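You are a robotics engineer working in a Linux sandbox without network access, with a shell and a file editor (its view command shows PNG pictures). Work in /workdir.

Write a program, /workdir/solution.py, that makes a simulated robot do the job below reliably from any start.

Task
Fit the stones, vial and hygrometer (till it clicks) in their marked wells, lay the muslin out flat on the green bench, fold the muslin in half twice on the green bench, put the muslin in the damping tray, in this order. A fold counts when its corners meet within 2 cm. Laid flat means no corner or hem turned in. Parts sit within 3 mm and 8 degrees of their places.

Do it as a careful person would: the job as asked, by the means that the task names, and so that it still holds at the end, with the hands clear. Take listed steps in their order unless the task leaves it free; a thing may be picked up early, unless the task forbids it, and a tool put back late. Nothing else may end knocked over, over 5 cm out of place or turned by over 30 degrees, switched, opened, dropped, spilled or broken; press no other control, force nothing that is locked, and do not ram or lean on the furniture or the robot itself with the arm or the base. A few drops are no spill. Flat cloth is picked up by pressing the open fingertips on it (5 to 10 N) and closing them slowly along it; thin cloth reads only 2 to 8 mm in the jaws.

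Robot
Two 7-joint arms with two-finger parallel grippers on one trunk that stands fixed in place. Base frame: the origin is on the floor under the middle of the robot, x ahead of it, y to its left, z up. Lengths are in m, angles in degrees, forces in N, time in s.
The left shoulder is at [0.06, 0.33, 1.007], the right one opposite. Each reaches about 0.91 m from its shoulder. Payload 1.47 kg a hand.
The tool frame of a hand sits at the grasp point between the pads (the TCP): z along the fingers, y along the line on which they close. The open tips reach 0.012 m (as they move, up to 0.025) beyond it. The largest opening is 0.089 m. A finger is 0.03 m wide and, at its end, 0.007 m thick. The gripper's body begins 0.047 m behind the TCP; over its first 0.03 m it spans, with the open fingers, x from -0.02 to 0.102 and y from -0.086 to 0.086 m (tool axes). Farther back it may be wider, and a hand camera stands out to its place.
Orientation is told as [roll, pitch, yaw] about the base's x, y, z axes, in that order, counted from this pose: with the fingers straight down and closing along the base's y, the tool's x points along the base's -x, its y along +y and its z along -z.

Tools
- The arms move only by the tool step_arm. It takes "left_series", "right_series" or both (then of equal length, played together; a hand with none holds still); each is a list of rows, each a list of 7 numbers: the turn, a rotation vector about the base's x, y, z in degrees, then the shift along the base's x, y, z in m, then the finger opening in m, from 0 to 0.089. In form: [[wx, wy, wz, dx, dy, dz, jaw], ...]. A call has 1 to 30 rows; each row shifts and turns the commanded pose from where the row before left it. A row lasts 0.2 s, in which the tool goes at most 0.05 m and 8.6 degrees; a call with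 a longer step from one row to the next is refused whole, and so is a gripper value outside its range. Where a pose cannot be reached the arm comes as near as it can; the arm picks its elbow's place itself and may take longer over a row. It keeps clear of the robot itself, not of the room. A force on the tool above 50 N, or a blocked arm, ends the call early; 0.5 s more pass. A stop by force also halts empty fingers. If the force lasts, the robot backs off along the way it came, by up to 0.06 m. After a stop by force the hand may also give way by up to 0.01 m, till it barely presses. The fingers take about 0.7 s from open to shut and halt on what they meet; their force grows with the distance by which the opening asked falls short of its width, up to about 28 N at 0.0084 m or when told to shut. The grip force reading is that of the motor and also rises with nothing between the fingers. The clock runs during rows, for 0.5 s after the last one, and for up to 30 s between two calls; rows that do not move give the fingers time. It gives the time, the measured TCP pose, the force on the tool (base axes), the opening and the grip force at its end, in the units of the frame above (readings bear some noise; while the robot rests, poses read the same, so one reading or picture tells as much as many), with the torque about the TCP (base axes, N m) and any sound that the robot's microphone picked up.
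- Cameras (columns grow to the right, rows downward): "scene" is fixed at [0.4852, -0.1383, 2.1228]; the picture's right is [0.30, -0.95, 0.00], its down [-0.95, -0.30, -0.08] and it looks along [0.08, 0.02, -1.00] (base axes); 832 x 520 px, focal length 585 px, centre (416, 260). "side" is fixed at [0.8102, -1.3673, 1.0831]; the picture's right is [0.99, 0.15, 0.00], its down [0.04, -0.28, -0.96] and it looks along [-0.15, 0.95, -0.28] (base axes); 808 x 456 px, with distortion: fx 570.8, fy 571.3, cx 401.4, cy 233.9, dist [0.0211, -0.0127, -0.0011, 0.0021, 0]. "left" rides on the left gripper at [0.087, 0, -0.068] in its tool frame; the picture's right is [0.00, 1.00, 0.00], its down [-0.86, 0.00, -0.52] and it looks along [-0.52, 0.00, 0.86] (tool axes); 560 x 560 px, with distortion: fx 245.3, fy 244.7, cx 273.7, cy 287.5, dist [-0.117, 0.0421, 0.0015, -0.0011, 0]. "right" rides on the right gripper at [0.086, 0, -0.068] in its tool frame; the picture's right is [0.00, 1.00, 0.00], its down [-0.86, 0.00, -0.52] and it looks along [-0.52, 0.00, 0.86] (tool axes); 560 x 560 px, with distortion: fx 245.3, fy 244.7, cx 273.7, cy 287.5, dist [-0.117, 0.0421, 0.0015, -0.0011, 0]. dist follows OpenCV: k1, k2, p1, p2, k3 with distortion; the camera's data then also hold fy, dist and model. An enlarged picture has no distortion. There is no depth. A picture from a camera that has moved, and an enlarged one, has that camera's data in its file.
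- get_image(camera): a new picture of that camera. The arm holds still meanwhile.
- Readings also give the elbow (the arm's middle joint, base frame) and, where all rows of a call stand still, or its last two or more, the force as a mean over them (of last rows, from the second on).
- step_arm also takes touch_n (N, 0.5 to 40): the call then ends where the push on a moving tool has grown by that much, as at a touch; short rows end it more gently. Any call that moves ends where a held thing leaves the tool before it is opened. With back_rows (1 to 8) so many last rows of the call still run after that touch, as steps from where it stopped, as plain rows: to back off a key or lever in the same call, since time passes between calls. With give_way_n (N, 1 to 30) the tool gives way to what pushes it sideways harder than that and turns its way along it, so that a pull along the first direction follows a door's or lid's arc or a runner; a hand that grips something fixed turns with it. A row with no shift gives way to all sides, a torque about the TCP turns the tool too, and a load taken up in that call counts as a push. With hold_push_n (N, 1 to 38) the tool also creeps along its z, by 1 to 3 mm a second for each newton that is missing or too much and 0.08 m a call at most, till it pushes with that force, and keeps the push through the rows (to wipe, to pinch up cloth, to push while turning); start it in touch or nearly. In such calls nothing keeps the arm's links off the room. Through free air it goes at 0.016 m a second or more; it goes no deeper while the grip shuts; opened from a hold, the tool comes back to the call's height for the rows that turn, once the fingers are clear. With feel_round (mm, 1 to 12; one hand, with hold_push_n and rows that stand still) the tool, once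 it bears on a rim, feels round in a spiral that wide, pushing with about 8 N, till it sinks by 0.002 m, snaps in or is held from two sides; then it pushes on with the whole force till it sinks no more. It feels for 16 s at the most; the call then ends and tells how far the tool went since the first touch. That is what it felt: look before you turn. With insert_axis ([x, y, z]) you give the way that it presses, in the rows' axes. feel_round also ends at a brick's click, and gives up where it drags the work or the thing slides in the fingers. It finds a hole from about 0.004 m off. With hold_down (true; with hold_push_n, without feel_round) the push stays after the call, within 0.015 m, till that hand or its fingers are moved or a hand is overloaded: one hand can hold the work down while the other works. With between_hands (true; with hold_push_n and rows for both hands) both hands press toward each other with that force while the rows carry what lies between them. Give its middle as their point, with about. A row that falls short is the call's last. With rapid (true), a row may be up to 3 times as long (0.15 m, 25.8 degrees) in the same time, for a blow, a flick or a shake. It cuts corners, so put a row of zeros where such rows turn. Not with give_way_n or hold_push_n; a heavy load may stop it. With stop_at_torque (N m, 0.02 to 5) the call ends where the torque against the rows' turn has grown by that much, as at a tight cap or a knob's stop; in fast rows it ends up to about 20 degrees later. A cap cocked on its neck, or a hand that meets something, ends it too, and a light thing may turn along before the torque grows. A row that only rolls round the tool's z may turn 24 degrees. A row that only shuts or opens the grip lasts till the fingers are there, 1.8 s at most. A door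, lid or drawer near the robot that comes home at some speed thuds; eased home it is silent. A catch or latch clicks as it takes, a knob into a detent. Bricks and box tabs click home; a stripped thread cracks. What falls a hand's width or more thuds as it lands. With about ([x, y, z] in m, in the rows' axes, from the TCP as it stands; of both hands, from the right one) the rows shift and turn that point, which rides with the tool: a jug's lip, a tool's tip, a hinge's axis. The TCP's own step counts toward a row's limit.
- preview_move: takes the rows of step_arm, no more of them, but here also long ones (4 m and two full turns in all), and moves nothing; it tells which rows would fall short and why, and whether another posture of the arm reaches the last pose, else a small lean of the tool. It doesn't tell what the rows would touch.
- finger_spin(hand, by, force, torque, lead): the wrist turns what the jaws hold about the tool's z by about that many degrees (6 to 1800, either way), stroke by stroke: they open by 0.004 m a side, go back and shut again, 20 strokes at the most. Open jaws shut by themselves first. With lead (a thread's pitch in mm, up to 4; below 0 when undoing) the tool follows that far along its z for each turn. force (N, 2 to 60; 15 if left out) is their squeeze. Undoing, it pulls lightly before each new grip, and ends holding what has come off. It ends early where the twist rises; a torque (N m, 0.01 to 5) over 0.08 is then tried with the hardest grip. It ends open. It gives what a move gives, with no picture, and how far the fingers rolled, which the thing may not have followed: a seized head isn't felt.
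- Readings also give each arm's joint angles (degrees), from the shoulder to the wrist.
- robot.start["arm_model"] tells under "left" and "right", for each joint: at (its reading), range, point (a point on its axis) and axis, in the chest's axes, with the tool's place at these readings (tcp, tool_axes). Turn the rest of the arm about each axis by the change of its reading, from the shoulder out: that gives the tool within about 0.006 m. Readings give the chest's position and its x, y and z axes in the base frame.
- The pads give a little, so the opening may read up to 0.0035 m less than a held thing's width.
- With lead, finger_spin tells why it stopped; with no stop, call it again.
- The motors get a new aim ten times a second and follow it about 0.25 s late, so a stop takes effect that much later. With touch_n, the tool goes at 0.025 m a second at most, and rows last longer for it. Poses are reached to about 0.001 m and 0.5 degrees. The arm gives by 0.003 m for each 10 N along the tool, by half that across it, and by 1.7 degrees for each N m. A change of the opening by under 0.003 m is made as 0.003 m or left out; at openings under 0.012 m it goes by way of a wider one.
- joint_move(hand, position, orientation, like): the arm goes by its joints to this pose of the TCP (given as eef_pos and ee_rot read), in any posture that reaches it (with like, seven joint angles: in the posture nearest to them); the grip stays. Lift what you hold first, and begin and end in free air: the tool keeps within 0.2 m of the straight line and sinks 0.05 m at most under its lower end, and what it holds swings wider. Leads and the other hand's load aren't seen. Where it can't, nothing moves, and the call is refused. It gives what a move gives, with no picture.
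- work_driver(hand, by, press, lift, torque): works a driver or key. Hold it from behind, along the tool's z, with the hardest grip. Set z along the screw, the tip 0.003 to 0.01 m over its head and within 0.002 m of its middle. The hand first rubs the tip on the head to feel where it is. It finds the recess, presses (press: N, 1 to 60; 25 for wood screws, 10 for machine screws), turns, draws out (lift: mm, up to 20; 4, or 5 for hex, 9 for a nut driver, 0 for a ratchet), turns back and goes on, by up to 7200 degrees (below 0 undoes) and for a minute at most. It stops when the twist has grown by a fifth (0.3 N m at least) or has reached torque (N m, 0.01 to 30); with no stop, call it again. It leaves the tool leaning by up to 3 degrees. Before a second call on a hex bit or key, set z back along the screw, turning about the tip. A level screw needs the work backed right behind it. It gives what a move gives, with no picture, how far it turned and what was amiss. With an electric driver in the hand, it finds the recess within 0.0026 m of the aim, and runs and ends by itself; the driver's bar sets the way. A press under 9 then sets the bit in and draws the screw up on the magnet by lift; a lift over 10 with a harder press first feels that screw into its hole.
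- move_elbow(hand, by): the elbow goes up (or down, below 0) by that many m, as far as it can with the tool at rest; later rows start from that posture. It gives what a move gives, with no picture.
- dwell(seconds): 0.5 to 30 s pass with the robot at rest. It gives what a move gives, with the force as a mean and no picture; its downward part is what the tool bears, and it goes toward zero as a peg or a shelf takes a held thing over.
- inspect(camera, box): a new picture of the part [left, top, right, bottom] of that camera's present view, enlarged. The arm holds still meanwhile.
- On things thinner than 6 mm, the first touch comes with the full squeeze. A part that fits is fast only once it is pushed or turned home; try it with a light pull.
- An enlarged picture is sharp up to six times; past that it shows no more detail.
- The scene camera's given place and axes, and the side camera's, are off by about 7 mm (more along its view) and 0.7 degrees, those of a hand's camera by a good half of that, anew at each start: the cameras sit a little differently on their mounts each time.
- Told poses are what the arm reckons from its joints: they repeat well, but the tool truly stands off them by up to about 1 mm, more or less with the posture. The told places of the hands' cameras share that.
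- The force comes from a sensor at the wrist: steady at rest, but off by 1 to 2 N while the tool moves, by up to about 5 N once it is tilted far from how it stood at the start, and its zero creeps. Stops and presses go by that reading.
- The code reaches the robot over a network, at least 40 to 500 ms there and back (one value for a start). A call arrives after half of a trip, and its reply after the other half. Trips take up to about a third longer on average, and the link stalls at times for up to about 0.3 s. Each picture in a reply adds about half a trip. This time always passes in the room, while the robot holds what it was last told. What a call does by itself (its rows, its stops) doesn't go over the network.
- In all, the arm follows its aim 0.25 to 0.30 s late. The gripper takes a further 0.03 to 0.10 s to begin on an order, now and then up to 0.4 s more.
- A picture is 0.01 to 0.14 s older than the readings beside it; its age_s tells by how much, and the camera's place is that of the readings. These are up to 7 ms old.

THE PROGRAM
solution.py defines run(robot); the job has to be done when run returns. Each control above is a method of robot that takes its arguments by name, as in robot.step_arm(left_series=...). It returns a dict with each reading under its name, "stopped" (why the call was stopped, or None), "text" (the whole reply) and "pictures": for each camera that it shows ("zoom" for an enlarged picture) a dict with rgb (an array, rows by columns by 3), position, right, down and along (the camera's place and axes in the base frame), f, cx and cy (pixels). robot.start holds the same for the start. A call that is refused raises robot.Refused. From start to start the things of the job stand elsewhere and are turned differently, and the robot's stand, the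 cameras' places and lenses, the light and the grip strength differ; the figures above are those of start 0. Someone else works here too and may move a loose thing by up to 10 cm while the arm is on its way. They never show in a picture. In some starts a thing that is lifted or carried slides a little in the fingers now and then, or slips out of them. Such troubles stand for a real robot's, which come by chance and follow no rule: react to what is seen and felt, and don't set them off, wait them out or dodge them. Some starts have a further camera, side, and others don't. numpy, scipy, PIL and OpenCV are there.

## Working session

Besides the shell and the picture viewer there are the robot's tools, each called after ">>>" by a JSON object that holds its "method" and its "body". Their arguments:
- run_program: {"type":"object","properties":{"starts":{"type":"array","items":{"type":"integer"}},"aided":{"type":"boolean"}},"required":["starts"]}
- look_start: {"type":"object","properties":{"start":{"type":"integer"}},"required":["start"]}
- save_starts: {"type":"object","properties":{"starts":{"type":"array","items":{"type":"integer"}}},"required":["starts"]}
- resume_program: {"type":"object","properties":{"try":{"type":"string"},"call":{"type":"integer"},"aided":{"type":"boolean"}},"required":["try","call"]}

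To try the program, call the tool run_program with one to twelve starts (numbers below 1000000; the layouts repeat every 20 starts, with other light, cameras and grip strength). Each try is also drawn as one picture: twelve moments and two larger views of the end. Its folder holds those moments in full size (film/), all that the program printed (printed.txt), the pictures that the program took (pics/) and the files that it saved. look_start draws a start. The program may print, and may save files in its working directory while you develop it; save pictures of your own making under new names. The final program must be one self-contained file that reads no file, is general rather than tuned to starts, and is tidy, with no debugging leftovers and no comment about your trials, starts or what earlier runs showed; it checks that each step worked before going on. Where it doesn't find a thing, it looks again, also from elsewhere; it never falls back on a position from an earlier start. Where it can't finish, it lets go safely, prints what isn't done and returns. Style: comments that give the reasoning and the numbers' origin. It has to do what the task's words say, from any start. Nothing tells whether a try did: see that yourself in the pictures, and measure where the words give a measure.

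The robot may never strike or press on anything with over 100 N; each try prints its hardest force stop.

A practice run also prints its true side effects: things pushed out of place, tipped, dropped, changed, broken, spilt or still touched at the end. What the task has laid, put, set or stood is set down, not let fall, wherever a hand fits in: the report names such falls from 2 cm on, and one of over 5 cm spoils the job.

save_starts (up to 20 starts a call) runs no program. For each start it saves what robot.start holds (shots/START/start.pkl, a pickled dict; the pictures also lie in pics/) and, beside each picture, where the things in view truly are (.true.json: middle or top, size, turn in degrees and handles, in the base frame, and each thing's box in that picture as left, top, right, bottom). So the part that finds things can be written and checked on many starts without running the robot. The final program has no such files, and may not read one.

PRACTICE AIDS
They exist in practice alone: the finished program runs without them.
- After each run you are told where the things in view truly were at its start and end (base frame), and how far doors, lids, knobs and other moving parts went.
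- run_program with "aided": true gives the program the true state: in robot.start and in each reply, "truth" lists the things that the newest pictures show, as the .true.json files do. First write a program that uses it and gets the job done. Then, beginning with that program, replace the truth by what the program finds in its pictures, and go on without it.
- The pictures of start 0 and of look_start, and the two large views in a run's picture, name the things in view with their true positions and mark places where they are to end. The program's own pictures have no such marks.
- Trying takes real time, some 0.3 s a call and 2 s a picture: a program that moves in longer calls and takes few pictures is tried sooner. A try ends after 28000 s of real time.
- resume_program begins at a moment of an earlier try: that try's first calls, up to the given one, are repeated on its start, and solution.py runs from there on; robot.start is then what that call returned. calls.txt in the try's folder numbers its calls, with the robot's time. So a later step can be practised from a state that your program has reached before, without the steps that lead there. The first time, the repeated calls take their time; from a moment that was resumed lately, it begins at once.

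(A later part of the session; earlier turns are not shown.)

```bash
cd /workdir; cat > dev/lg.sh <<'EOF'
#!/bin/sh
for d in runs/$1; do echo "== $d"; grep -E "^LOOK|excess|inside|LOST|STOP|Stopped|Error|NOHEM" $d/log.txt | sed 's/LOOK //; s/ size / s/; s/ gaps / g/; s/ skew / k/; s/, /,/g; s/ dent / d/; s/ z / z/; s/ true / T/' | awk '{ if ($0 ~ /a0\.[0-5]/ && $0 !~ /fold|tray/) { sub(/ s\[.*/, ""); printf "%s | ", $0 } else print }' | cut -c1-${2:-260}; done
EOF
chmod +x dev/lg.sh; dev/lg.sh '039*'
```

```text
== runs/039_start324
1  t216 a0.16 0.15 | 2 one t245 a0.26 0.25 | 3 one t275 a0.31 0.3 | 4 rough< t309 a0.30 0.29 | 5 rough> t346 a0.47 0.46 | 6 rough< t383 a0.79 0.76 s[366,216,308,330] g[16,22,19,0] k[8,3,90,90] d42 z4 T[137,299,320,327,367,382]
7 quart> t422 a0.95 0.92 s[299,344,337,359] g[13,11,1,8] k[90,11,3,1] d16 z9 T[312,322,331,351,457,473]
8 flip< t455 a0.77 0.74 s[275,278,336,319] g[14,5,8,3] k[29,5,1,7] d6 z3 T[197,207,298,334,362,387]
9 wfl wfr t482 a0.77 0.74 s[273,275,334,321] g[15,8,5,3] k[35,2,3,4] d6 z3 T[191,207,299,335,363,384]
10 hem> t520 a0.97 0.94 s[315,338,333,366] g[6,4,3,10] k[4,4,0,0] d12 z3 T[321,328,335,352,460,484]
11 wnl t537 a0.97 0.95 s[318,337,332,365] g[6,4,2,9] k[4,4,0,2] d12 z3 T[321,326,333,354,459,484]
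12 hem< t575 a0.85 0.84 s[325,290,306,337] g[1,3,13,4] k[2,57,1,5] d24 z1 T[267,294,319,336,420,441]
   NOHEM True False
13 flip> t608 a0.74 0.72 s[256,274,342,312] g[5,14,4,6] k[7,14,19,1] d7 z5 T[187,190,285,334,349,373]
14 wnl wnr t636 a0.74 0.71 s[260,269,339,317] g[1,15,5,3] k[3,15,14,0] d6 z6 T[187,188,293,335,360,371]
15 hem< t672 a0.99 0.96 s[338,330,347,344] g[1,7,4,0] k[2,4,5,3] d7 z2 T[332,337,338,344,473,483]
16 Pnl Pnr Pfr Pfl t738 a0.99 0.95 s[339,329,347,342] g[0,1,2,3] k[0,3,8,4] d4 z3 T[328,335,344,345,475,482]
17 fold1 t781 a0.52 0.49 s[180,177,337,337] g[0,4,1,1] k[3,1,3,0] d2 z6 T[2,6,335,336,338,339]
   excess [[4.0,6.0],[1.0,6.0]] slack 0.03
18 fold2 t830 a0.30 0.29 s[178,194,186,195] g[11,5,24,11] k[22,5,76,8] d8 z5 T[9,26,31,34,38,65]
   excess [[13.0,9.0],[28.0,19.0]] slack 0.03
19 tray t876 a0.21 0.23 s[201,133,201,151] g[34,6,32,3] k[90,1,90,90] d20 z10 T[18,18,27,35,48,62]
   inside 0.01
   excess [[36.0,25.0],[-32.0,-25.0]] slack 0.03
20  t878 a0.21 0.23 | 21 one t911 a0.41 0.39 | 22 rough< t945 a0.57 0.55 | 23 rough> t980 a0.60 0.58 s[381,156,197,359] g[65,0,1,7] k[90,31,90,90] d48 z1 T[41,244,260,270,296,343]
24 hem< t1021 a0.92 0.89 s[305,338,363,305] g[5,2,15,10] k[11,3,11,4] d12 z15 T[264,305,317,355,434,442]
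25 flip> t1054 a0.75 0.72 s[254,255,357,338] g[5,2,2,14] k[1,8,1,27] d5 z6 T[169,176,319,345,364,384]
26 wnl wnr t1084 a0.75 0.73 s[250,255,352,345] g[0,5,0,4] k[9,9,12,6] d4 z5 T[175,175,325,350,372,388]
27 hem< t1122 a1.02 0.98 s[336,338,355,353] g[0,6,4,12] k[2,5,4,38] d2 z1 T[320,331,342,351,462,488]
28 wnl t1140 a1.02 0.98 s[336,338,355,353] g[0,6,4,12] k[2,3,4,39] d3 z1 T[321,332,342,351,463,488]
29 hem> t1179 a0.90 0.88 s[318,318,334,328] g[2,6,0,1] k[1,12,21,2] d5 z9 T[300,313,320,334,430,465]
   NOHEM True False
30 hem< t1217 a0.90 0.87 s[319,321,322,332] g[1,3,0,0] k[3,9,10,9] d6 z5 T[301,307,317,318,425,454]
Stopped: the muslin would not lie flat. Not done: lay the muslin out flat; fold it twice; put it in the tray.
== runs/039_start325
1  t299 a0.20 0.19 | 2 one t328 a0.38 0.37 | 3 rough> t365 a0.48 0.45 | 4 rough> t405 a0.45 0.43 | 5 rough> t444 a0.38 0.35 | 6 rough< t485 a0.59 0.57 | 7 quart> t526 a0.91 0.89 s[313,320,335,341] g[28,11,0,11] k[90,7,2,7] d21 z2 T[286,294,297,329,394,456]
8  t553 a0.92 0.9 s[318,327,335,342] g[28,9,8,7] k[90,9,7,9] d16 z1 T[283,295,301,329,401,451]
   NOHEM True False
9 flip< t587 a0.74 0.71 s[261,273,330,320] g[21,4,3,15] k[44,3,3,22] d3 z10 T[197,199,239,327,342,344]
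10 wfl wfr t615 a0.73 0.71 s[257,272,328,324] g[20,0,0,18] k[90,3,2,22] d2 z10 T[197,198,240,328,342,345]
11 hem> t652 a0.95 0.92 s[325,317,337,354] g[8,1,0,15] k[4,8,9,5] d13 z21 T[313,328,333,340,460,469]
12 wnl t668 a0.94 0.93 s[324,317,337,351] g[8,1,0,3] k[6,8,8,11] d13 z11 T[325,328,332,349,460,483]
   NOHEM True False
13 flip< t702 a0.72 0.7 s[248,273,329,326] g[5,28,5,23] k[1,90,3,90] d11 z3 T[121,188,290,298,309,369]
14 wfl wfr t729 a0.72 0.7 s[246,272,332,327] g[0,24,6,24] k[2,90,4,90] d13 z4 T[116,187,291,301,312,367]
15 hem> t767 a0.97 0.95 s[328,337,334,351] g[4,14,1,2] k[1,8,7,4] d9 z14 T[312,326,347,350,462,482]
16 wfr t783 a0.99 0.97 s[334,326,347,353] g[3,6,2,3] k[3,8,3,5] d3 z5 T[326,328,349,353,477,482]
17 Pnr Pfr Pfl Pnl t852 a1.00 0.98 s[334,331,350,351] g[0,0,1,0] k[5,2,0,0] d3 z9 T[330,334,353,356,484,488]
18 fold1 t892 a0.51 0.51 s[173,181,335,340] g[0,3,3,3] k[3,3,2,6] d2 z7 T[4,11,327,331,336,340]
   excess [[-3.0,4.0],[4.0,9.0]] slack 0.03
19 fold2 t946 a0.26 0.26 s[169,175,175,183] g[10,3,5,3] k[25,1,13,3] d1 z12 T[2,14,14,14,16,17]
   excess [[3.0,-1.0],[10.0,7.0]] slack 0.03
20 tray t989 a0.24 0.25 s[160,171,179,163] g[9,3,5,2] k[31,7,0,0] d2 z18 T[2,10,11,12,13,15]
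   inside 0.007
   excess [[-5.0,2.0],[6.0,-13.0]] slack 0.03
== runs/039_start326
1  t236 a0.18 0.18 | 2 one t262 a0.22 0.22 | 3 rough< t300 a0.39 0.38 | 4 rough< t333 a0.46 0.46 | 5 rough< t366 a0.44 0.44 | 6 rough< t402 a0.43 0.44 | 7 rough< t433 a0.47 0.46 | 8 one t461 a0.32 0.32 | 9 rough> t496 a0.43 0.42 | 10 rough< t530 a0.86 0.84 s[3
11 flip> t562 a0.71 0.68 s[245,239,354,339] g[4,15,10,8] k[3,27,31,7] d6 z12 T[144,158,304,338,350,380]
12 wnl wnr t590 a0.69 0.66 s[241,235,345,342] g[0,17,10,4] k[4,21,32,8] d8 z11 T[146,157,299,332,348,380]
13 hem< t626 a1.00 0.98 s[333,334,356,349] g[13,1,12,1] k[38,5,24,6] d3 z1 T[319,321,330,339,437,488]
14 wnr t642 a1.00 0.97 s[331,336,352,350] g[11,3,12,2] k[35,3,23,5] d2 z1 T[319,322,331,336,438,487]
15 wfl t658 a1.00 0.97 s[334,334,352,351] g[12,2,9,2] k[36,6,19,7] d2 z2 T[320,321,335,336,441,487]
16 wfl t673 a1.01 0.98 s[334,334,352,352] g[12,1,10,2] k[36,7,23,6] d2 z2 T[321,321,336,336,441,487]
17 flip> t703 a0.75 0.72 s[251,259,353,338] g[3,2,5,13] k[5,13,4,33] d4 z10 T[166,186,288,337,337,378]
18 wnl wnr t732 a0.75 0.73 s[248,259,348,343] g[0,5,6,5] k[13,16,1,4] d4 z16 T[173,183,293,340,346,379]
19 hem< t768 a0.98 0.95 s[316,343,351,343] g[0,5,6,12] k[6,28,6,36] d6 z13 T[305,324,337,337,433,487]
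20 wnl t785 a0.99 0.96 s[323,342,345,351] g[0,6,5,7] k[8,28,8,17] d4 z15 T[312,325,338,338,442,486]
21 wfr t799 a0.99 0.96 s[325,340,346,351] g[0,1,3,7] k[8,1,5,15] d2 z14 T[320,326,338,346,454,486]
22 Pnr Pfr Pfl Pnl t864 a1.00 0.98 s[329,337,348,352] g[2,2,1,6] k[1,2,10,6] d2 z14 T[326,329,339,350,463,488]
23 fold1 t907 a0.52 0.5 s[167,170,355,360] g[0,4,1,0] k[6,1,9,6] d2 z16 T[19,27,327,337,347,357]
   excess [[2.0,2.0],[5.0,7.0]] slack 0.03
24 fold2 t965 a0.34 0.34 s[140,216,233,235] g[11,0,8,60] k[90,4,29,90] d32 z14 T[20,92,136,145,209,221]
   excess [[-26.0,57.0],[51.0,58.0]] slack 0.03
25  t966 a0.34 0.34 | 26 one t992 a0.54 0.52 | 27 rough< t1028 a0.50 0.5 | 28 rough> t1062 a0.82 0.8 s[305,302,349,301] g[32,4,12,22] k[90,22,14,90] d24 z12 T[244,295,299,321,408,409]
   NOHEM False True
   NOHEM False False
   NOHEM False False
29 hem< t1099 a0.96 0.93 s[323,335,341,352] g[23,7,9,13] k[64,6,8,6] d9 z17 T[301,308,325,328,415,476]
Stopped: the muslin would not lie flat. Not done: lay the muslin out flat; fold it twice; put it in the tray.
== runs/039_start327
1  t208 a0.16 0.16 | 2  t216 a0.16 0.16 | 3 one t244 a0.51 0.49 | 4 rough< t278 a0.65 0.63 s[131,433,402,194] g[1,0,107,0] k[90,60,90,41] d90 z1 T[122,235,296,327,338,474]
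5 hem> t318 a0.99 0.96 s[328,336,352,348] g[3,7,2,6] k[1,16,11,7] d4 z4 T[327,328,341,350,473,479]
6 Pnl Pnr Pfr Pfl t376 a1.01 0.99 s[335,333,349,354] g[0,2,2,1] k[2,14,11,3] d4 z3 T[327,335,354,354,484,486]
7 fold1 t419 a0.52 0.52 s[178,179,333,341] g[1,4,5,0] k[1,8,1,0] d1 z2 T[2,5,332,333,336,337]
   excess [[2.0,2.0],[3.0,10.0]] slack 0.03
8 fold2 t479 a0.27 0.26 s[169,177,178,183] g[1,2,6,1] k[4,0,12,5] d1 z4 T[4,9,9,11,19,19]
   excess [[4.0,2.0],[11.0,7.0]] slack 0.03
9 tray t520 a0.24 0.26 s[161,172,178,167] g[4,2,5,4] k[5,2,3,0] d2 z11 T[1,4,10,11,12,13]
   inside 0.012
   excess [[-5.0,2.0],[6.0,-10.0]] slack 0.03
== runs/039_start328
1  t228 a0.18 0.18 | 2 one t259 a0.32 0.32 | 3 rough> t298 a0.46 0.45 |    STOP 303.6 the arm fell short
   STOP 305.4 the arm fell short
   STOP 308.0 the arm fell short
4  t318 a0.46 0.45 | 5 rough< t355 a0.41 0.4 | 6 rough> t390 a0.53 0.51 | 7 rough> t429 a0.41 0.39 | 8 rough> t465 a0.33 0.32 | 9 rough> t505 a0.33 0.31 | 10  t514 a0.33 0.31 | 11  t543 a0.38 0.36 | 12 rough> t583 a0.33 0.31 | 13 rough< t622 a0.29 0.28 | 14 ro
16 hem< t738 a0.83 0.81 s[281,290,357,320] g[2,4,16,6] k[3,3,39,2] d14 z3 T[235,237,328,341,409,410]
17 flip> t772 a0.63 0.6 s[216,217,354,331] g[6,9,4,16] k[4,34,7,26] d4 z18 T[135,174,310,340,344,373]
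18 wnl wnr t794 a0.65 0.62 s[214,223,353,345] g[1,13,6,3] k[3,37,27,7] d3 z17 T[132,181,312,344,354,370]
19 hem< t832 a0.94 0.91 s[323,325,346,335] g[11,7,6,0] k[1,3,3,2] d6 z13 T[297,315,315,343,432,464]
20 wnr t848 a0.93 0.91 s[320,326,331,346] g[9,7,6,0] k[1,1,2,0] d4 z13 T[293,312,316,342,429,462]
21 hem> t889 a0.95 0.93 s[345,295,348,356] g[19,2,9,8] k[9,10,7,35] d9 z1 T[260,324,335,348,413,481]
22 wnr t906 a0.95 0.93 s[347,293,355,349] g[12,3,9,8] k[8,13,7,37] d8 z1 T[259,333,340,344,412,486]
23 wnr t923 a0.95 0.92 s[344,294,356,348] g[12,3,9,8] k[9,13,8,38] d8 z1 T[259,331,339,345,412,485]
24 wnl t939 a0.96 0.94 s[344,302,353,353] g[10,3,4,15] k[6,8,7,53] d7 z1 T[261,332,340,348,420,483]
25 flip< t976 a0.75 0.72 s[240,264,354,349] g[15,0,7,24] k[45,10,4,23] d5 z10 T[160,186,287,345,350,375]
26 wfl wfr t1004 a0.74 0.71 s[238,259,350,352] g[16,0,2,27] k[46,11,2,90] d6 z11 T[158,186,287,343,350,376]
Stopped: the muslin would not lie flat. Not done: lay the muslin out flat; fold it twice; put it in the tray.
== runs/039_start329
1  t223 a0.20 0.2 | 2 one t254 a0.36 0.35 | 3 rough> t289 a0.59 0.56 | 4 hem> t327 a0.62 0.6 s[221,210,341,347] g[15,15,3,17] k[1,3,18,41] d10 z1 T[54,119,315,336,340,343]
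5 hem< t365 a0.86 0.83 s[308,289,377,312] g[6,15,30,21] k[1,0,90,16] d13 z10 T[207,268,275,305,367,379]
6 flip> t399 a0.65 0.63 s[235,205,340,358] g[10,3,1,9] k[1,4,12,1] d5 z11 T[128,171,274,307,353,374]
7 wnr wnl t428 a0.65 0.62 s[230,207,347,350] g[1,4,5,3] k[8,0,12,7] d5 z11 T[131,172,278,312,354,376]
8 hem< t467 a1.01 0.97 s[340,335,358,349] g[1,12,18,4] k[4,5,37,4] d8 z20 T[313,313,317,355,447,471]
9 wfl t483 a1.01 0.98 s[340,333,358,348] g[1,12,5,4] k[1,2,10,4] d9 z20 T[317,323,327,355,464,471]
10 wfr t498 a1.01 0.97 s[337,334,360,346] g[2,1,6,4] k[2,7,17,3] d4 z20 T[323,328,334,355,463,485]
11 Pnl Pnr Pfr Pfl t565 a1.02 1.0 s[337,332,358,351] g[0,0,2,2] k[2,10,2,1] d2 z19 T[327,332,342,354,470,488]
12 fold1 t608 a0.52 0.5 s[170,168,357,363] g[0,3,5,0] k[3,4,7,6] d2 z20 T[13,26,341,344,357,361]
   excess [[5.0,4.0],[2.0,10.0]] slack 0.03
13 fold2 t657 a0.27 0.26 s[170,172,182,183] g[1,3,2,1] k[2,0,1,6] d1 z14 T[2,13,14,53,53,54]
   excess [[4.0,5.0],[7.0,6.0]] slack 0.03
14 tray t698 a0.25 0.26 s[161,172,166,184] g[4,5,2,6] k[4,13,0,2] d1 z23 T[2,9,11,15,16,17]
   inside -0.0
   excess [[-5.0,-10.0],[6.0,8.0]] slack 0.03
== runs/039_start330
1  t271 a0.17 0.17 | 2 one t303 a0.44 0.42 | 3 one t336 a0.44 0.42 | 4 rough> t377 a0.41 0.39 | 5 rough> t419 a0.40 0.39 | 6 rough< t464 a0.63 0.61 s[240,307,235,349] g[27,3,26,9] k[26,90,4,5] d25 z13 T[125,267,318,321,326,393]
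7 quart> t508 a0.98 0.95 s[325,337,345,347] g[2,16,0,4] k[5,14,2,3] d8 z3 T[324,328,343,345,469,479]
8 wfr t527 a0.98 0.95 s[326,335,348,346] g[3,14,0,4] k[4,16,5,4] d7 z3 T[322,328,345,347,471,479]
9 hem< t570 a0.95 0.93 s[325,341,334,334] g[0,12,2,2] k[1,90,5,2] d15 z1 T[307,324,336,347,461,469]
10 wfr t587 a0.93 0.9 s[333,325,337,327] g[0,17,6,2] k[2,90,4,1] d13 z2 T[304,309,332,348,451,462]
11 quart> t636 a0.94 0.92 s[330,335,338,330] g[2,5,31,1] k[2,9,90,12] d15 z1 T[286,293,326,333,407,464]
12 wfl t655 a0.95 0.93 s[330,337,338,330] g[2,5,35,0] k[1,10,90,11] d18 z1 T[289,293,326,333,410,463]
   STOP 671.4 stopped in row 1 (left hand): the held thing left the tool; the commanded pose is now the measured one
13  t685 a0.93 0.91 s[332,333,332,336] g[3,6,39,20] k[1,9,90,11] d25 z1 T[281,294,296,333,414,436]
14 flip< t725 a0.68 0.64 s[243,226,353,333] g[1,6,3,31] k[4,4,3,90] d9 z8 T[153,192,216,311,333,344]
15 wfl wfr t758 a0.68 0.66 s[238,229,358,328] g[1,1,4,29] k[1,10,14,90] d8 z7 T[153,197,215,310,341,352]
16 hem> t800 a1.00 0.97 s[330,336,349,357] g[2,7,0,19] k[2,12,2,44] d6 z6 T[327,331,331,347,458,486]
17 wnl t820 a1.00 0.97 s[329,332,355,355] g[2,8,1,17] k[5,12,8,37] d3 z6 T[319,331,333,343,455,483]
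18 wfr t838 a1.00 0.97 s[330,331,355,352] g[2,8,1,16] k[5,13,6,37] d4 z6 T[319,331,334,341,454,483]
19 wnl t857 a1.00 0.97 s[330,330,355,355] g[3,7,1,15] k[1,10,6,33] d3 z6 T[319,332,333,344,458,482]
20 flip< t896 a0.74 0.71 s[254,249,343,344] g[14,4,15,6] k[32,0,37,1] d9 z11 T[150,172,303,333,337,381]
21 wfl wfr t927 a0.74 0.72 s[252,246,351,344] g[19,0,8,2] k[30,4,1,2] d4 z17 T[166,171,304,342,346,380]
22 hem> t972 a1.01 0.97 s[332,337,351,357] g[3,5,10,2] k[6,7,34,0] d2 z7 T[321,336,337,349,465,485]
23 wfl t990 a1.01 0.96 s[333,337,353,354] g[4,5,4,3] k[4,6,5,2] d2 z15 T[327,336,339,349,471,485]
24 Pnl Pnr Pfr Pfl t1063 a1.01 0.98 s[333,336,356,351] g[4,1,2,1] k[3,4,2,7] d2 z15 T[327,337,343,352,474,487]
25 fold1 t1110 a0.52 0.52 s[167,171,358,354] g[0,0,6,0] k[1,3,8,2] d2 z16 T[4,18,343,346,353,356]
   excess [[2.0,5.0],[5.0,1.0]] slack 0.03
26 fold2 t1163 a0.27 0.26 s[167,178,182,182] g[1,3,8,2] k[1,2,13,0] d1 z4 T[4,8,11,29,30,33]
   excess [[2.0,5.0],[13.0,6.0]] slack 0.03
   STOP 1191.4 the arm fell short
   LOST the arm fell short [0.0027]
   STOP 1192.8 the arm fell short
27  t1213 a0.22 0.26 | 28 one t1247 a0.24 0.24 | 29 one t1279 a0.26 0.25 | Stopped: the muslin would not lie flat. Not done: lay the muslin out flat; fold it twice; put it in the tray.
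== runs/039_start331
1  t299 a0.22 0.22 | 2 one t327 a0.32 0.31 | 3 rough> t364 a0.43 0.41 | 4 rough< t403 a0.64 0.62 s[324,200,320,247] g[22,10,0,11] k[20,6,39,90] d24 z1 T[121,274,283,294,329,378]
5 quart> t448 a0.94 0.93 s[296,346,338,358] g[4,16,6,8] k[3,16,13,3] d9 z10 T[302,321,330,345,445,472]
6 wfr t464 a0.94 0.92 s[341,297,337,359] g[4,9,6,8] k[3,3,15,4] d8 z9 T[301,325,329,348,445,476]
7 wfr t479 a0.95 0.92 s[338,305,336,358] g[5,8,6,7] k[4,10,15,2] d10 z10 T[303,326,327,348,447,475]
   STOP 492.7 stopped in row 1 (left hand): the held thing left the tool; the commanded pose is now the measured one
8  t505 a0.92 0.9 s[282,346,336,355] g[0,11,7,12] k[0,7,14,11] d8 z3 T[291,322,333,341,438,470]
   NOHEM True False
9 flip< t540 a0.67 0.65 s[248,275,301,298] g[0,2,7,14] k[12,0,1,33] d3 z23 T[154,197,269,273,296,345]
10 wfl wfr t566 a0.67 0.66 s[248,276,297,302] g[0,9,2,17] k[10,7,8,27] d12 z16 T[146,199,274,320,339,345]
11  t591 a0.66 0.64 s[246,269,297,301] g[0,8,5,18] k[5,7,1,27] d6 z10 T[139,188,276,311,324,346]
12 hem> t628 a0.97 0.95 s[322,334,347,345] g[7,5,1,13] k[6,6,4,6] d9 z3 T[329,330,332,337,456,483]
13 wnl t644 a0.97 0.95 s[325,333,345,349] g[5,5,1,12] k[6,5,4,12] d5 z3 T[329,330,336,337,459,483]
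14 flip< t679 a0.72 0.7 s[254,264,310,341] g[3,5,9,2] k[15,4,4,1] d8 z17 T[180,205,283,336,363,364]
15 wfl wfr t706 a0.72 0.7 s[247,263,338,319] g[3,1,4,4] k[12,6,2,1] d7 z18 T[180,203,288,335,363,366]
16 hem> t745 a0.96 0.95 s[336,324,345,339] g[11,12,0,3] k[5,15,17,5] d14 z9 T[315,324,335,339,445,483]
17 wfr t761 a0.96 0.94 s[332,323,346,345] g[10,9,0,3] k[8,16,18,5] d13 z9 T[315,325,336,342,448,484]
18 wnr t779 a0.98 0.96 s[332,331,343,348] g[14,3,0,3] k[5,12,17,0] d8 z8 T[318,327,327,348,450,483]
19 flip< t815 a0.74 0.71 s[264,267,324,332] g[4,11,3,21] k[6,9,1,37] d5 z15 T[172,188,300,329,348,375]
20 wfr wfl t835 a0.73 0.71 s[256,264,327,334] g[2,9,2,25] k[2,14,2,30] d8 z9 T[168,184,307,327,352,372]
21 hem> t873 a0.98 0.95 s[329,336,335,355] g[4,5,4,4] k[2,3,2,0] d4 z3 T[317,326,331,349,451,484]
22  t898 a0.97 0.94 s[332,333,330,355] g[2,7,5,7] k[1,8,3,9] d5 z3 T[307,332,334,347,448,484]
23 hem< t935 a0.98 0.95 s[335,326,337,359] g[3,16,5,3] k[1,20,2,5] d5 z6 T[300,324,334,353,443,482]
24 wfr t950 a0.98 0.95 s[333,330,338,359] g[2,14,4,3] k[2,12,0,7] d7 z6 T[305,328,334,353,450,482]
25 flip> t982 a0.74 0.71 s[267,266,339,315] g[16,4,8,6] k[8,15,11,3] d12 z18 T[170,217,305,333,368,377]
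26 wnl wnr t1013 a0.73 0.71 s[260,257,322,340] g[16,2,7,1] k[32,10,10,6] d15 z15 T[166,216,316,331,373,376]
Stopped: the muslin would not lie flat. Not done: lay the muslin out flat; fold it twice; put it in the tray.
== runs/039_start332
   STOP 199.2 stopped in row 7 (right hand): the held thing left the tool; the commanded pose is now the measured one
LOST hygrometer
1  t252 a0.19 0.18 | 2 one t283 a0.39 0.37 | 3 rough< t322 a0.53 0.5 | 4 rough< t357 a0.58 0.55 | 5 hem< t399 a0.62 0.6 s[361,163,195,400] g[4,88,32,0] k[71,90,90,90] d75 z20 T[126,215,251,293,313,371]
6 quart> t441 a0.91 0.9 s[338,310,337,333] g[3,23,7,10] k[2,48,9,1] d13 z5 T[264,303,324,329,409,451]
7  t468 a0.91 0.88 s[314,334,328,338] g[0,21,11,9] k[2,43,19,5] d12 z4 T[279,298,323,330,420,448]
8 quart> t513 a0.88 0.86 s[336,300,315,344] g[3,6,17,22] k[2,3,23,30] d13 z3 T[267,298,303,330,418,426]
9 flip< t551 a0.51 0.49 | 10 rough> t588 a0.47 0.45 | 11 rough< t628 a0.49 0.47 | 12 rough> t669 a0.42 0.41 | 13 one t703 a0.32 0.32 | 14 rough< t741 a0.43 0.41 | 15 rough> t783 a0.88 0.84 s[312,333,319,329] g[13,16,19,10] k[15,9,22,7] d18 z8 T[290,302,311,316
16 flip< t819 a0.60 0.58 s[229,264,284,286] g[0,3,14,12] k[9,5,19,21] d14 z3 T[177,179,262,281,304,344]
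17 wfl wfr t839 a0.61 0.59 s[234,256,284,300] g[5,0,9,8] k[5,15,9,15] d15 z2 T[176,180,263,290,300,355]
   NOHEM False False
   NOHEM False False
18 hem> t882 a0.45 0.44 | 19 rough> t923 a0.49 0.48 | 20 rough< t961 a0.41 0.41 | 21 one t990 a0.32 0.31 | 22  t1001 a0.31 0.31 | 23 rough> t1040 a0.29 0.27 | 24  t1051 a0.29 0.27 | 25 one t1083 a0.23 0.22 | 26 rough> t1122 a0.26 0.26 | Stopped: the muslin wou
== runs/039_start333
1  t253 a0.16 0.16 | 2  t260 a0.16 0.16 | 3 one t292 a0.40 0.38 | 4 rough< t333 a0.39 0.38 | 5 rough> t373 a0.46 0.46 | 6 rough< t419 a0.85 0.82 s[353,256,295,391] g[19,11,29,0] k[4,1,3,90] d44 z6 T[189,304,333,356,364,451]
7 flip> t457 a0.84 0.81 s[275,341,410,279] g[54,0,1,11] k[90,90,7,2] d52 z8 T[181,308,328,329,350,467]
8 wnl wnr t489 a0.84 0.82 s[279,338,424,266] g[60,0,0,13] k[90,90,5,7] d50 z4 T[182,308,328,332,351,468]
9 hem< t530 a0.98 0.96 s[310,341,349,355] g[0,2,8,2] k[3,3,7,6] d3 z3 T[313,333,346,353,475,477]
10 wfl t548 a0.98 0.96 s[311,337,348,356] g[0,2,8,3] k[3,3,6,6] d3 z3 T[313,330,345,353,474,475]
11 hem> t592 a1.00 0.98 s[329,333,351,357] g[3,6,1,2] k[5,6,1,5] d4 z3 T[330,336,348,353,483,485]
12 Pnl Pnr Pfr Pfl t666 a1.00 0.98 s[326,335,355,351] g[2,3,2,0] k[0,4,3,3] d5 z3 T[335,337,345,354,485,485]
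13 fold1 t712 a0.51 0.51 s[167,169,357,355] g[2,1,4,0] k[2,2,3,7] d2 z2 T[1,3,351,352,354,355]
   excess [[1.0,4.0],[3.0,2.0]] slack 0.03
   STOP 730.5 stopped in row 1 (right hand): the held thing left the tool; the commanded pose is now the measured one
14 fold2 t740 a0.49 0.48 s[166,168,325,356] g[0,7,10,0] k[2,2,4,1] d7 z2 T[1,8,346,347,353,354]
15  t743 a0.48 0.48 | 16 one t775 a0.41 0.4 | 17 rough< t816 a0.40 0.39 | 18 rough< t856 a0.42 0.4 | 19 rough< t896 a0.39 0.37 | 20 one t930 a0.24 0.23 | 21 rough< t970 a0.36 0.35 | 22 rough< t1009 a0.57 0.55 | 23 rough> t1048 a0.47 0.46 | 24 rough< t1089 a0.5
29 hem< t1294 a0.77 0.75 s[263,352,369,267] g[1,38,42,9] k[90,90,90,7] d46 z9 T[203,283,289,325,328,442]
Stopped: the muslin would not lie flat. Not done: lay the muslin out flat; fold it twice; put it in the tray.
== runs/039_start334
1  t202 a0.20 0.2 | 2 one t232 a0.35 0.35 | 3 rough> t265 a0.47 0.46 | 4 rough< t303 a0.80 0.78 s[349,263,304,360] g[26,28,34,0] k[10,14,90,77] d57 z10 T[206,305,305,326,346,450]
5 hem> t340 a0.92 0.9 s[322,333,323,344] g[26,14,2,10] k[55,2,1,20] d9 z21 T[274,287,327,344,434,434]
6 wnr t357 a0.94 0.92 s[324,332,333,345] g[16,15,2,9] k[6,2,1,19] d10 z19 T[300,308,327,344,435,467]
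7 wnr t372 a0.95 0.93 s[324,329,345,344] g[22,15,2,10] k[1,3,0,17] d13 z17 T[302,311,326,342,437,468]
8 wfr t386 a0.97 0.94 s[324,328,355,343] g[7,2,1,11] k[3,0,2,17] d4 z20 T[315,326,336,338,449,480]
9 Pnl Pnr Pfr Pfl t452 a0.99 0.97 s[328,328,354,347] g[1,1,1,3] k[2,4,6,4] d2 z19 T[327,332,340,350,468,485]
10 fold1 t492 a0.51 0.52 s[167,169,356,357] g[0,3,1,16] k[5,2,3,40] d2 z22 T[6,25,341,346,354,359]
   excess [[1.0,3.0],[4.0,4.0]] slack 0.03
11 fold2 t552 a0.27 0.26 s[166,178,179,185] g[0,3,7,1] k[4,3,16,2] d1 z24 T[10,17,20,23,24,27]
   excess [[1.0,3.0],[12.0,9.0]] slack 0.03
12 tray t594 a0.25 0.26 s[160,169,168,188] g[9,4,3,5] k[23,2,1,3] d2 z33 T[10,12,17,26,27,29]
   inside 0.002
   excess [[-6.0,-8.0],[3.0,12.0]] slack 0.03
== runs/039_start335
1  t489 a0.18 0.18 | 2 one t516 a0.31 0.29 | 3  t526 a0.30 0.29 | 4 rough> t562 a0.48 0.45 | 5 rough< t597 a0.95 0.92 s[332,329,352,325] g[2,8,14,4] k[4,6,5,18] d7 z1 T[297,317,320,344,435,466]
6 wfl t614 a0.96 0.93 s[332,329,330,353] g[3,8,10,9] k[3,9,0,15] d9 z1 T[300,320,320,345,436,471]
7 wfl t631 a0.97 0.95 s[332,327,340,351] g[3,9,5,17] k[4,7,11,7] d5 z1 T[309,319,320,350,441,476]
8 wnl t648 a0.97 0.94 s[330,324,352,344] g[3,7,5,8] k[2,9,7,15] d5 z1 T[317,320,321,351,448,478]
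9 Pnr Pfr Pfl Pnl t716 a1.00 0.98 s[329,336,350,353] g[0,0,4,3] k[2,8,1,6] d3 z1 T[334,334,349,353,482,487]
10 fold1 t752 a0.52 0.51 s[170,169,357,355] g[2,1,4,0] k[1,1,0,7] d2 z4 T[2,4,354,355,355,356]
   excess [[4.0,4.0],[4.0,2.0]] slack 0.03
11 fold2 t805 a0.27 0.27 s[169,177,182,183] g[2,9,3,3] k[0,20,1,1] d1 z2 T[5,5,7,9,10,12]
   excess [[3.0,6.0],[11.0,7.0]] slack 0.03
12 tray t849 a0.25 0.26 s[161,171,171,180] g[6,4,3,6] k[15,1,1,3] d2 z9 T[2,3,4,5,6,7]
   inside 0.005
   excess [[-5.0,-6.0],[5.0,4.0]] slack 0.03
```

```bash
cd /workdir && cat dev/curl.py dev/sh.py dev/crop.py; python dev/curl.py '039_start32[569]' ; python dev/curl.py '039_start33[04]'
```

```text
import glob
exec(open('dev/crop.py').read().split("if __name__")[0])
for run in sorted(sum((glob.glob('runs/'+a) for a in sys.argv[1:]),[])):
    n=1; print(run)
    while True:
        try: v,d=load(f'{run}/look{n}.pkl')
        except FileNotFoundError: break
        n+=1
        if 'own_corners' not in d['truth']: continue
        s=Sheet(d['outline']); C=np.array(d['truth']['own_corners'])
        if s.open<0.62: continue
        face='+' if np.sum(cross(C[:,:2],np.roll(C[:,:2],-1,0)))>0 else '-'
        out=[]
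        for q in C:
            k=np.argmin(length(s.frame-q[:2])); w=s.frame[k]-s.centre
            out.append('%s%s in%3.0f z%2.0f g%2.0f'%('nf'[int(w[0]>0)],'rl'[int(w[1]>0)],1e3*(s.frame[k]-q[:2])@unit(w),(q[2]-0.73)*1e3,s.gaps[k]*1e3))
        print('%2d %-7s a%.2f %s  '%(n-1,d['tag'][:7],s.open,face),' | '.join(out))
exec(open('dev/crop.py').read().split("if __name__")[0])
# sh.py run/start:look,look ... : the four corners of each sheet, enlarged
T=[]
for a in sys.argv[1:]:
    run,looks=a.split(':')
    for i in looks.split(','):
        v,d=load(f'runs/{run.replace("/","_start")}/look{i}.pkl'); s=Sheet(d['outline'])
        C=np.array(d['truth'].get('own_corners',[[0,0,0]]))
        for c in ('nr','fr','fl','nl'):
            w=np.array([1 if c[0]=='f' else -1, 1 if c[1]=='l' else -1]); k=np.argmax(s.frame@w); p=s.frame[k]
            plan=Map(p-0.03*w,0.06,0.0005); im=plan.draw(v,CLOTH_Z)[0]
            im=np.clip((im.astype(float)-40)*1.35,0,255).astype(np.uint8)
            q=C[np.argmin(length(C[:,:2]-p))]
            cv2.circle(im,tuple(map(int,plan.cells(v.cast(q,CLOTH_Z)))),3,(0,0,255),-1); cv2.circle(im,tuple(map(int,plan.cells(p))),2,(255,0,0),-1)
            im=np.ascontiguousarray(im[::-1]); cv2.putText(im,'%s:%s %s %s z%.0f g%.0f'%(run[4:],i,c,d['tag'][:6],(q[2]-0.73)*1e3,s.gaps[k]*1e3),(4,16),0,0.5,(255,255,0),1); T.append(im)
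T+=[T[0]*0]*(-len(T)%8)
cv2.imwrite('v/m.png',np.vstack([np.hstack(T[i:i+8]) for i in range(0,len(T),8)])[...,::-1])
import sys, pickle, numpy as np, cv2
exec(open('src/a_arms.py').read()); exec(open('src/b_eyes.py').read()); exec(open('src/c_tray.py').read()); exec(open('src/g_sheet.py').read())
def load(f):
    d = pickle.load(open(f, 'rb')); v = View.__new__(View); v.__dict__.update(d['view']); return v, d
if __name__ == '__main__':
    R = []
    for run, k, looks in (('017_start7', None, (2, 3, 4, 5, 8)), ('017_start3', None, (4, 5, 6, 7, 8)), ('017_start0', None, (3, 5, 6, 7, 8)), ('017_start1', None, (3, 4, 5, 7, 8))):
        row = []
        v, d = load(f'runs/{run}/look{looks[-1]}.pkl'); C = np.array(d['truth']['own_corners']); k = C[:, 2].argmax()
        if run[-1] in '01': k = np.argmax(C[:, 1] - C[:, 0])
        for i in looks:
            v, d = load(f'runs/{run}/look{i}.pkl'); p = np.array(d['truth']['own_corners'][k])
            plan = Map(p[:2], 0.06, 0.0004); im = plan.draw(v, p[2])[0]
            cv2.circle(im, (150, 150), 3, (0, 0, 255), -1); im = np.ascontiguousarray(im[::-1])
            cv2.putText(im, '%s %d z%.3f' % (run[-1], i, p[2]), (4, 16), 0, 0.6, (255, 255, 0), 1); row.append(im)
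        R.append(np.hstack(row))
    cv2.imwrite('v/c.png', np.vstack(R)[..., ::-1])
runs/039_start325
 7 quart>  a0.91 -   fl in  8 z 1 g 0 | fr in  7 z 2 g11 | nr in 57 z 1 g28 | nl in  6 z 1 g11
 8         a0.92 -   fl in 18 z 1 g 8 | fr in  8 z 1 g10 | nr in 56 z 1 g29 | nl in  3 z 1 g 7
 9 flip<   a0.74 +   nl in 87 z10 g15 | nr in 66 z 1 g21 | fr in  4 z 1 g 4 | fl in  2 z 6 g 3
10 wfl wfr a0.73 +   nl in 89 z10 g18 | nr in 66 z 2 g20 | fr in  1 z 1 g 0 | fl in  0 z 7 g 0
11 hem>    a0.95 +   nl in 21 z21 g15 | nr in -1 z 5 g 8 | fr in  0 z 1 g 1 | fl in -6 z 6 g 0
12 wnl     a0.94 +   nl in  5 z11 g 4 | nr in -1 z 5 g 8 | fr in  0 z 1 g 1 | fl in -7 z 5 g 0
13 flip<   a0.72 -   fl in  2 z 1 g 6 | fr in 53 z 1 g28 | nr in 55 z 3 g 5 | nl in 73 z 1 g23
14 wfl wfr a0.72 -   fl in  1 z 1 g 6 | fr in 52 z 2 g24 | nr in 58 z 4 g 1 | nl in 73 z 2 g24
15 hem>    a0.97 -   fl in -3 z 1 g 1 | fr in 12 z14 g14 | nr in  5 z 5 g 4 | nl in -2 z 1 g 2
16 wfr     a0.99 -   fl in -3 z 1 g 2 | fr in  4 z 2 g 6 | nr in  4 z 5 g 3 | nl in -2 z 1 g 3
17 Pnr Pfr a1.00 -   fl in -4 z 1 g 1 | fr in  1 z 9 g 0 | nr in -1 z 5 g 0 | nl in -2 z 1 g 1
runs/039_start326
10 rough<  a0.86 +   nr in  6 z12 g 3 | fr in  7 z16 g 1 | fl in  2 z17 g 0 | nl in 21 z 8 g17
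11 flip>   a0.71 -   fr in 60 z11 g15 | nr in  4 z 1 g 4 | nl in  5 z 1 g 8 | fl in 71 z12 g10
12 wnl wnr a0.69 -   fr in 66 z10 g17 | nr in -1 z 1 g 0 | nl in -0 z 1 g 5 | fl in 72 z11 g10
13 hem<    a1.00 -   fr in  1 z 1 g 1 | nr in 23 z 1 g13 | nl in -1 z 1 g 2 | fl in 21 z 1 g12
14 wnr     a1.00 -   fr in  2 z 1 g 3 | nr in 21 z 1 g11 | nl in  1 z 1 g 2 | fl in 21 z 1 g12
15 wfl     a1.00 -   fr in  2 z 2 g 2 | nr in 21 z 1 g11 | nl in  1 z 1 g 2 | fl in 18 z 1 g 9
16 wfl     a1.01 -   fr in  2 z 2 g 2 | nr in 21 z 1 g12 | nl in  0 z 1 g 2 | fl in 19 z 1 g10
17 flip>   a0.75 +   nr in  3 z 5 g 3 | fr in 69 z 1 g 2 | fl in 59 z 3 g 5 | nl in 22 z10 g13
18 wnl wnr a0.75 +   nr in  1 z 6 g 0 | fr in 72 z 1 g 5 | fl in 58 z 3 g 6 | nl in 10 z16 g 5
19 hem<    a0.98 +   nr in -2 z 4 g 0 | fr in 15 z13 g 5 | fl in  5 z 7 g 6 | nl in 20 z 8 g12
20 wnl     a0.99 +   nr in -1 z 4 g 0 | fr in 16 z13 g 6 | fl in  4 z 7 g 6 | nl in 15 z15 g 7
21 wfr     a0.99 +   nr in -1 z 4 g 0 | fr in  6 z13 g 1 | fl in  3 z 6 g 4 | nl in 15 z14 g 7
22 Pnr Pfr a1.00 +   nr in -2 z 5 g 2 | fr in  6 z14 g 2 | fl in -2 z 6 g 1 | nl in 13 z14 g 6
28 rough>  a0.82 +   fr in  3 z 1 g 5 | fl in 17 z12 g12 | nl in 14 z 5 g22 | nr in 39 z 8 g31
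29 hem<    a0.96 +   fr in  6 z 2 g 7 | fl in 16 z17 g 9 | nl in 15 z 8 g13 | nr in 27 z 7 g23
runs/039_start329
 4 hem>    a0.62 +   nr in 16 z 1 g15 | fr in 33 z 1 g15 | nl in 54 z 1 g17 | nl in 41 z 1 g17
 5 hem<    a0.86 +   nr in 16 z 2 g 6 | fr in 10 z 6 g15 | fl in 79 z 1 g30 | nl in 65 z10 g22
 6 flip>   a0.65 -   fr in 39 z 2 g 3 | nr in  6 z 1 g10 | nl in  9 z 1 g 9 | fl in 97 z11 g 1
 7 wnr wnl a0.65 -   fr in 40 z 2 g 4 | nr in -2 z 1 g 1 | nl in  3 z 1 g 4 | fl in101 z11 g 6
 8 hem<    a1.01 -   fr in 18 z20 g12 | nr in -1 z 1 g 1 | nl in  6 z 1 g 4 | fl in 38 z15 g18
 9 wfl     a1.01 -   fr in 19 z20 g12 | nr in -2 z 1 g 1 | nl in  6 z 1 g 4 | fl in 18 z20 g 6
10 wfr     a1.01 -   fr in  2 z12 g 1 | nr in -0 z 1 g 2 | nl in  6 z 1 g 4 | fl in 19 z20 g 6
11 Pnl Pnr a1.02 -   fr in  0 z11 g 0 | nr in -1 z 1 g 1 | nl in  4 z 1 g 2 | fl in 14 z19 g 2
runs/039_start330
 6 rough<  a0.63 -   nl in  4 z 1 g 9 | fl in 28 z13 g26 | fr in 14 z 1 g 3 | nr in 22 z 2 g27
 7 quart>  a0.98 -   fl in -3 z 1 g 0 | fr in 11 z 3 g16 | nr in  1 z 1 g 2 | nl in  2 z 1 g 4
 8 wfr     a0.98 -   fl in -4 z 1 g 0 | fr in 10 z 3 g14 | nr in  2 z 1 g 3 | nl in  2 z 1 g 4
 9 hem<    a0.95 -   fl in  8 z 1 g 2 | fr in  8 z 1 g12 | nr in -2 z 1 g 0 | nl in  1 z 1 g 2
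10 wfr     a0.93 -   fl in 13 z 1 g 6 | fr in 11 z 2 g17 | nr in -3 z 1 g 0 | nl in  1 z 1 g 2
11 quart>  a0.94 -   nl in  8 z 1 g 1 | fl in 62 z 1 g31 | fr in  1 z 1 g 5 | nr in  0 z 1 g 2
12 wfl     a0.95 -   nl in  8 z 1 g 0 | fl in 61 z 1 g34 | fr in  2 z 1 g 5 | nr in  0 z 1 g 2
13         a0.93 -   nl in 26 z 1 g20 | fl in 64 z 1 g39 | fr in  2 z 1 g 6 | nr in  2 z 1 g 3
14 flip<   a0.68 +   fl in  6 z 8 g 4 | nl in102 z 5 g31 | nr in 80 z 3 g 1 | fr in  5 z 5 g 6
15 wfl wfr a0.68 +   fl in  5 z 6 g 4 | nl in 98 z 5 g29 | nr in 79 z 2 g 1 | fr in  1 z 7 g 1
16 hem>    a1.00 +   fl in  0 z 6 g 0 | nl in 22 z 1 g19 | nr in  1 z 6 g 2 | fr in  4 z 4 g 7
17 wnl     a1.00 +   fl in -1 z 2 g 1 | nl in 26 z 1 g17 | nr in  1 z 6 g 2 | fr in  5 z 4 g 9
18 wfr     a1.00 +   fl in -1 z 2 g 1 | nl in 26 z 1 g16 | nr in  2 z 6 g 2 | fr in  5 z 4 g 9
19 wnl     a1.00 +   fl in -0 z 1 g 1 | nl in 24 z 1 g15 | nr in  1 z 6 g 3 | fr in  5 z 4 g 7
20 flip<   a0.73 -   nl in 49 z 2 g 6 | fl in 22 z11 g15 | fr in  2 z 1 g 4 | nr in 75 z 4 g14
21 wfl wfr a0.74 -   nl in 44 z 2 g 2 | fl in 14 z17 g 8 | fr in -2 z 1 g 0 | nr in 81 z 7 g19
22 hem>    a1.01 -   nl in  2 z 1 g 3 | fl in 20 z 7 g10 | fr in  0 z 1 g 5 | nr in  2 z 1 g 4
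23 wfl     a1.01 -   nl in  2 z 1 g 3 | fl in 13 z15 g 4 | fr in  1 z 1 g 5 | nr in  3 z 1 g 4
24 Pnl Pnr a1.01 -   nl in  2 z 1 g 2 | fl in 11 z15 g 2 | fr in -4 z 1 g 1 | nr in  2 z 1 g 4
runs/039_start334
 4 rough<  a0.80 +   nr in 26 z 1 g26 | fr in 24 z10 g28 | fl in 31 z 2 g34 | nl in  9 z 0 g 0
 5 hem>    a0.92 +   nr in 40 z 1 g26 | fr in 15 z21 g14 | fl in -2 z 2 g 2 | nl in 13 z 1 g10
 6 wnr     a0.94 +   nr in 14 z 1 g16 | fr in 15 z19 g15 | fl in -2 z 2 g 2 | nl in 13 z 1 g 9
 7 wnr     a0.95 +   nr in 18 z 1 g22 | fr in 15 z17 g15 | fl in -1 z 1 g 3 | nl in 14 z 1 g10
 8 wfr     a0.97 +   nr in  9 z 6 g 7 | fr in  7 z20 g 2 | fl in -3 z 1 g 1 | nl in 15 z 1 g11
 9 Pnl Pnr a0.99 +   nr in  1 z 1 g 1 | fr in  4 z19 g 1 | fl in -3 z 1 g 1 | nl in  5 z 1 g 3
```

```bash
cd /workdir && cat dev/x_common.py dev/y_common.py dev/y6.py dev/callno.py dev/last.sh; python dev/callno.py 039_start334:9; python dev/callno.py 039_start329:11; python dev/sh.py 039/334:8,9 039/329:10,11 039/326:21,22 039/330:23,24
```

```text
def truth_of(place, name='muslin', cams=('scene', 'left', 'right')):
    for cam in cams:
        T = [t for t in place.arms.robot.get_image(camera=cam).get('truth', []) if t['name'] == name]
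        if T: return T[0]

def quick_setup(robot):
    """skips survey and calibration; bench and tray from the truth"""
    place = Workplace(robot); arms, eyes = place.arms, place.eyes
    T = {}
    for c in ('scene', 'left', 'right'):
        for t in robot.get_image(camera=c)['truth']: T.setdefault(t['name'], t)
    x, y, _ = T['green bench']['top']
    place.bench = np.array([[x - .39, y - .59], [x + .39, y - .59], [x + .39, y + .36], [x + .16, y + .59], [x - .39, y + .59]])
    tr = T['damping tray']; place.tray = Tray(*tr['centre'][:2], tr['yaw'])
    arms.go({hand: arms.cmd[hand].but(z=max(0.95, arms.cmd[hand].z), jaw=OPEN) for hand in HANDS})
    arms.go({hand: Pose([0.42, s * 0.27, 1.05], 180, jaw=OPEN) for hand, s in zip(HANDS, (1, -1))})
    for h in HANDS: eyes.mount_by_fingers(h, [eyes.look(h)])
    return place

SHOTS = []
def shot(place, hand, tag, half=0.055, point=None):
    arms = place.arms
    point = arms.point(hand, np.array([0, 0, 0.015])) if point is None else point
    v = place.eyes.zoom(hand, point, half)
    im = cv2.resize(v.rgb, (250, 250), interpolation=cv2.INTER_AREA)
    cv2.putText(im, tag, (3, 14), 0, 0.5, (255, 255, 0), 1)
    SHOTS.append(im); return v
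def sheet_out(name, cols):
    S = SHOTS + [SHOTS[0] * 0] * (-len(SHOTS) % cols)
    cv2.imwrite(name + '.png', np.vstack([np.hstack(S[i:i + cols]) for i in range(0, len(S), cols)])[..., ::-1])

def hem_at(place, hand, p, into, span=0.03):
    v = place.eyes.zoom(hand, at_height(p, CLOTH_Z), 0.06)
    plan = Map(p, 0.06, 0.0005); m = cloth_mask(place, plan, v)
    t = np.arange(-span, span, 0.0005)
    vals = sample(m.astype(float), plan.cells(p + t[:, None] * into))
    return p + t[np.argmax(vals > 0.5)] * into

def joints(arms): print('   J', arms.reply['left_joint angles'], arms.reply['right_joint angles'])

LAYOUTS = np.array([[0.473, -0.455], [0.417, -0.452], [0.374, -0.443], [0.383, -0.423], [0.398, -0.531], [0.411, -0.387], [0.469, -0.233], [0.39, -0.42], [0.374, -0.465], [0.467, -0.307], [0.421, -0.522], [0.342, -0.477], [0.431, -0.475], [0.435, -0.273], [0.369, -0.479], [0.499, -0.283], [0.413, -0.336], [0.5, -0.389], [0.449, -0.397], [0.474, -0.303]])
def layout(place): return int(np.argmin(length(LAYOUTS - place.tray.centre)))

def corners(place, tag):
    t = truth_of(place, cams=('right', 'left', 'scene'))
    C = np.array(t['own_corners']); mm = lambda a: (np.asarray(a) * 1e3).round().astype(int).tolist()
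    print('TRUE', tag, mm(C), 'sides', mm(length(C - np.roll(C, -1, 0))), 'top', t.get('top_z'), [place.arms.width(h) for h in HANDS])

VIEWS = []
def snap(place, cam, tag, box=None):
    robot = place.arms.robot
    r = robot.get_image(camera=cam) if box is None else robot.inspect(camera=cam, box=box)
    im = cv2.resize(r['pictures'][cam if box is None else 'zoom']['rgb'], (375, 375), interpolation=cv2.INTER_AREA)
    cv2.putText(im, tag, (3, 20), 0, 0.7, (255, 255, 0), 2); VIEWS.append(im)
    S = VIEWS + [im * 0] * (-len(VIEWS) % 4)
    cv2.imwrite('views.png', np.vstack([np.hstack(S[i:i + 4]) for i in range(0, len(S), 4)])[..., ::-1])

def resumed(robot):
    place = quick_setup(robot); handler = Handler(place)
    handler.expected = np.array(truth_of(place)['centre'][:2])
    return place, handler

def finish(place, handler, folder, packet):
    print('stow', folder.stow(packet)); note('tray')
    handler.look_at('right', place.tray.centre)
    v = place.eyes.zoom('right', at_height(place.tray.centre, BAY_Z), 0.24)
    report(handler, v, Sheet(evenly(evenly(place.tray.xy(BAY_MIDDLE + BAY_HALF * SQUARE).repeat(20, 0)))), BAY_Z)

ROUNDS = 5
def run(robot):
    import traceback
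    try:
        place, handler = resumed(robot)
        arms = place.arms; folder = Folder(handler); sheet = handler.look()
        carry, pinch = handler.carry, handler.pinch
        def hooked(stations, **o):
            r = carry(stations, **o); corners(place, 'carried'); snap(place, 'right', 'carried'); snap(place, 'left', 'carried'); return r
        def pinched(*a, **o):
            r = pinch(*a, **o); corners(place, 'pinched'); snap(place, 'right', 'pinched'); snap(place, 'left', 'pinched'); return r
        handler.carry, handler.pinch = hooked, pinched
        note('fold2')
        packet = folder.fold(sheet, folder.take_strip)
    except Exception:
        print(traceback.format_exc())
import sys,re
for a in sys.argv[1:]:
    run,n=a.split(':'); run='runs/'+run
    t=[float(re.search(r' t(\d+) ',l).group(1)) for l in open(run+'/log.txt') if l.startswith('LOOK %s '%n)][0]
    L=[l.strip() for l in open(run+'/calls.txt')]
    for l in L:
        m=re.search(r'([\d.]+) s',l)
        if 'inspect' in l and m and abs(float(m.group(1))-t)<1.6: print(a,t,l[:100])
#!/bin/sh
# shows the log of the last run and stacks its views and plans in v/m.png
d=$(ls -d runs/* | tail -1); echo $d; grep -v "^fingers\|^band\|shift " $d/log.txt | cut -c1-${1:-200}
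python -c "
import cv2,numpy as np
I=[cv2.imread('$d/'+n) for n in ('views.png','plans.png')]
cv2.imwrite('v/m.png',np.vstack([i for i in I if i is not None]))" 2>/dev/null
039_start334:9 452.0 276 451.7 s inspect
039_start329:11 565.0 334 565.2 s inspect
```

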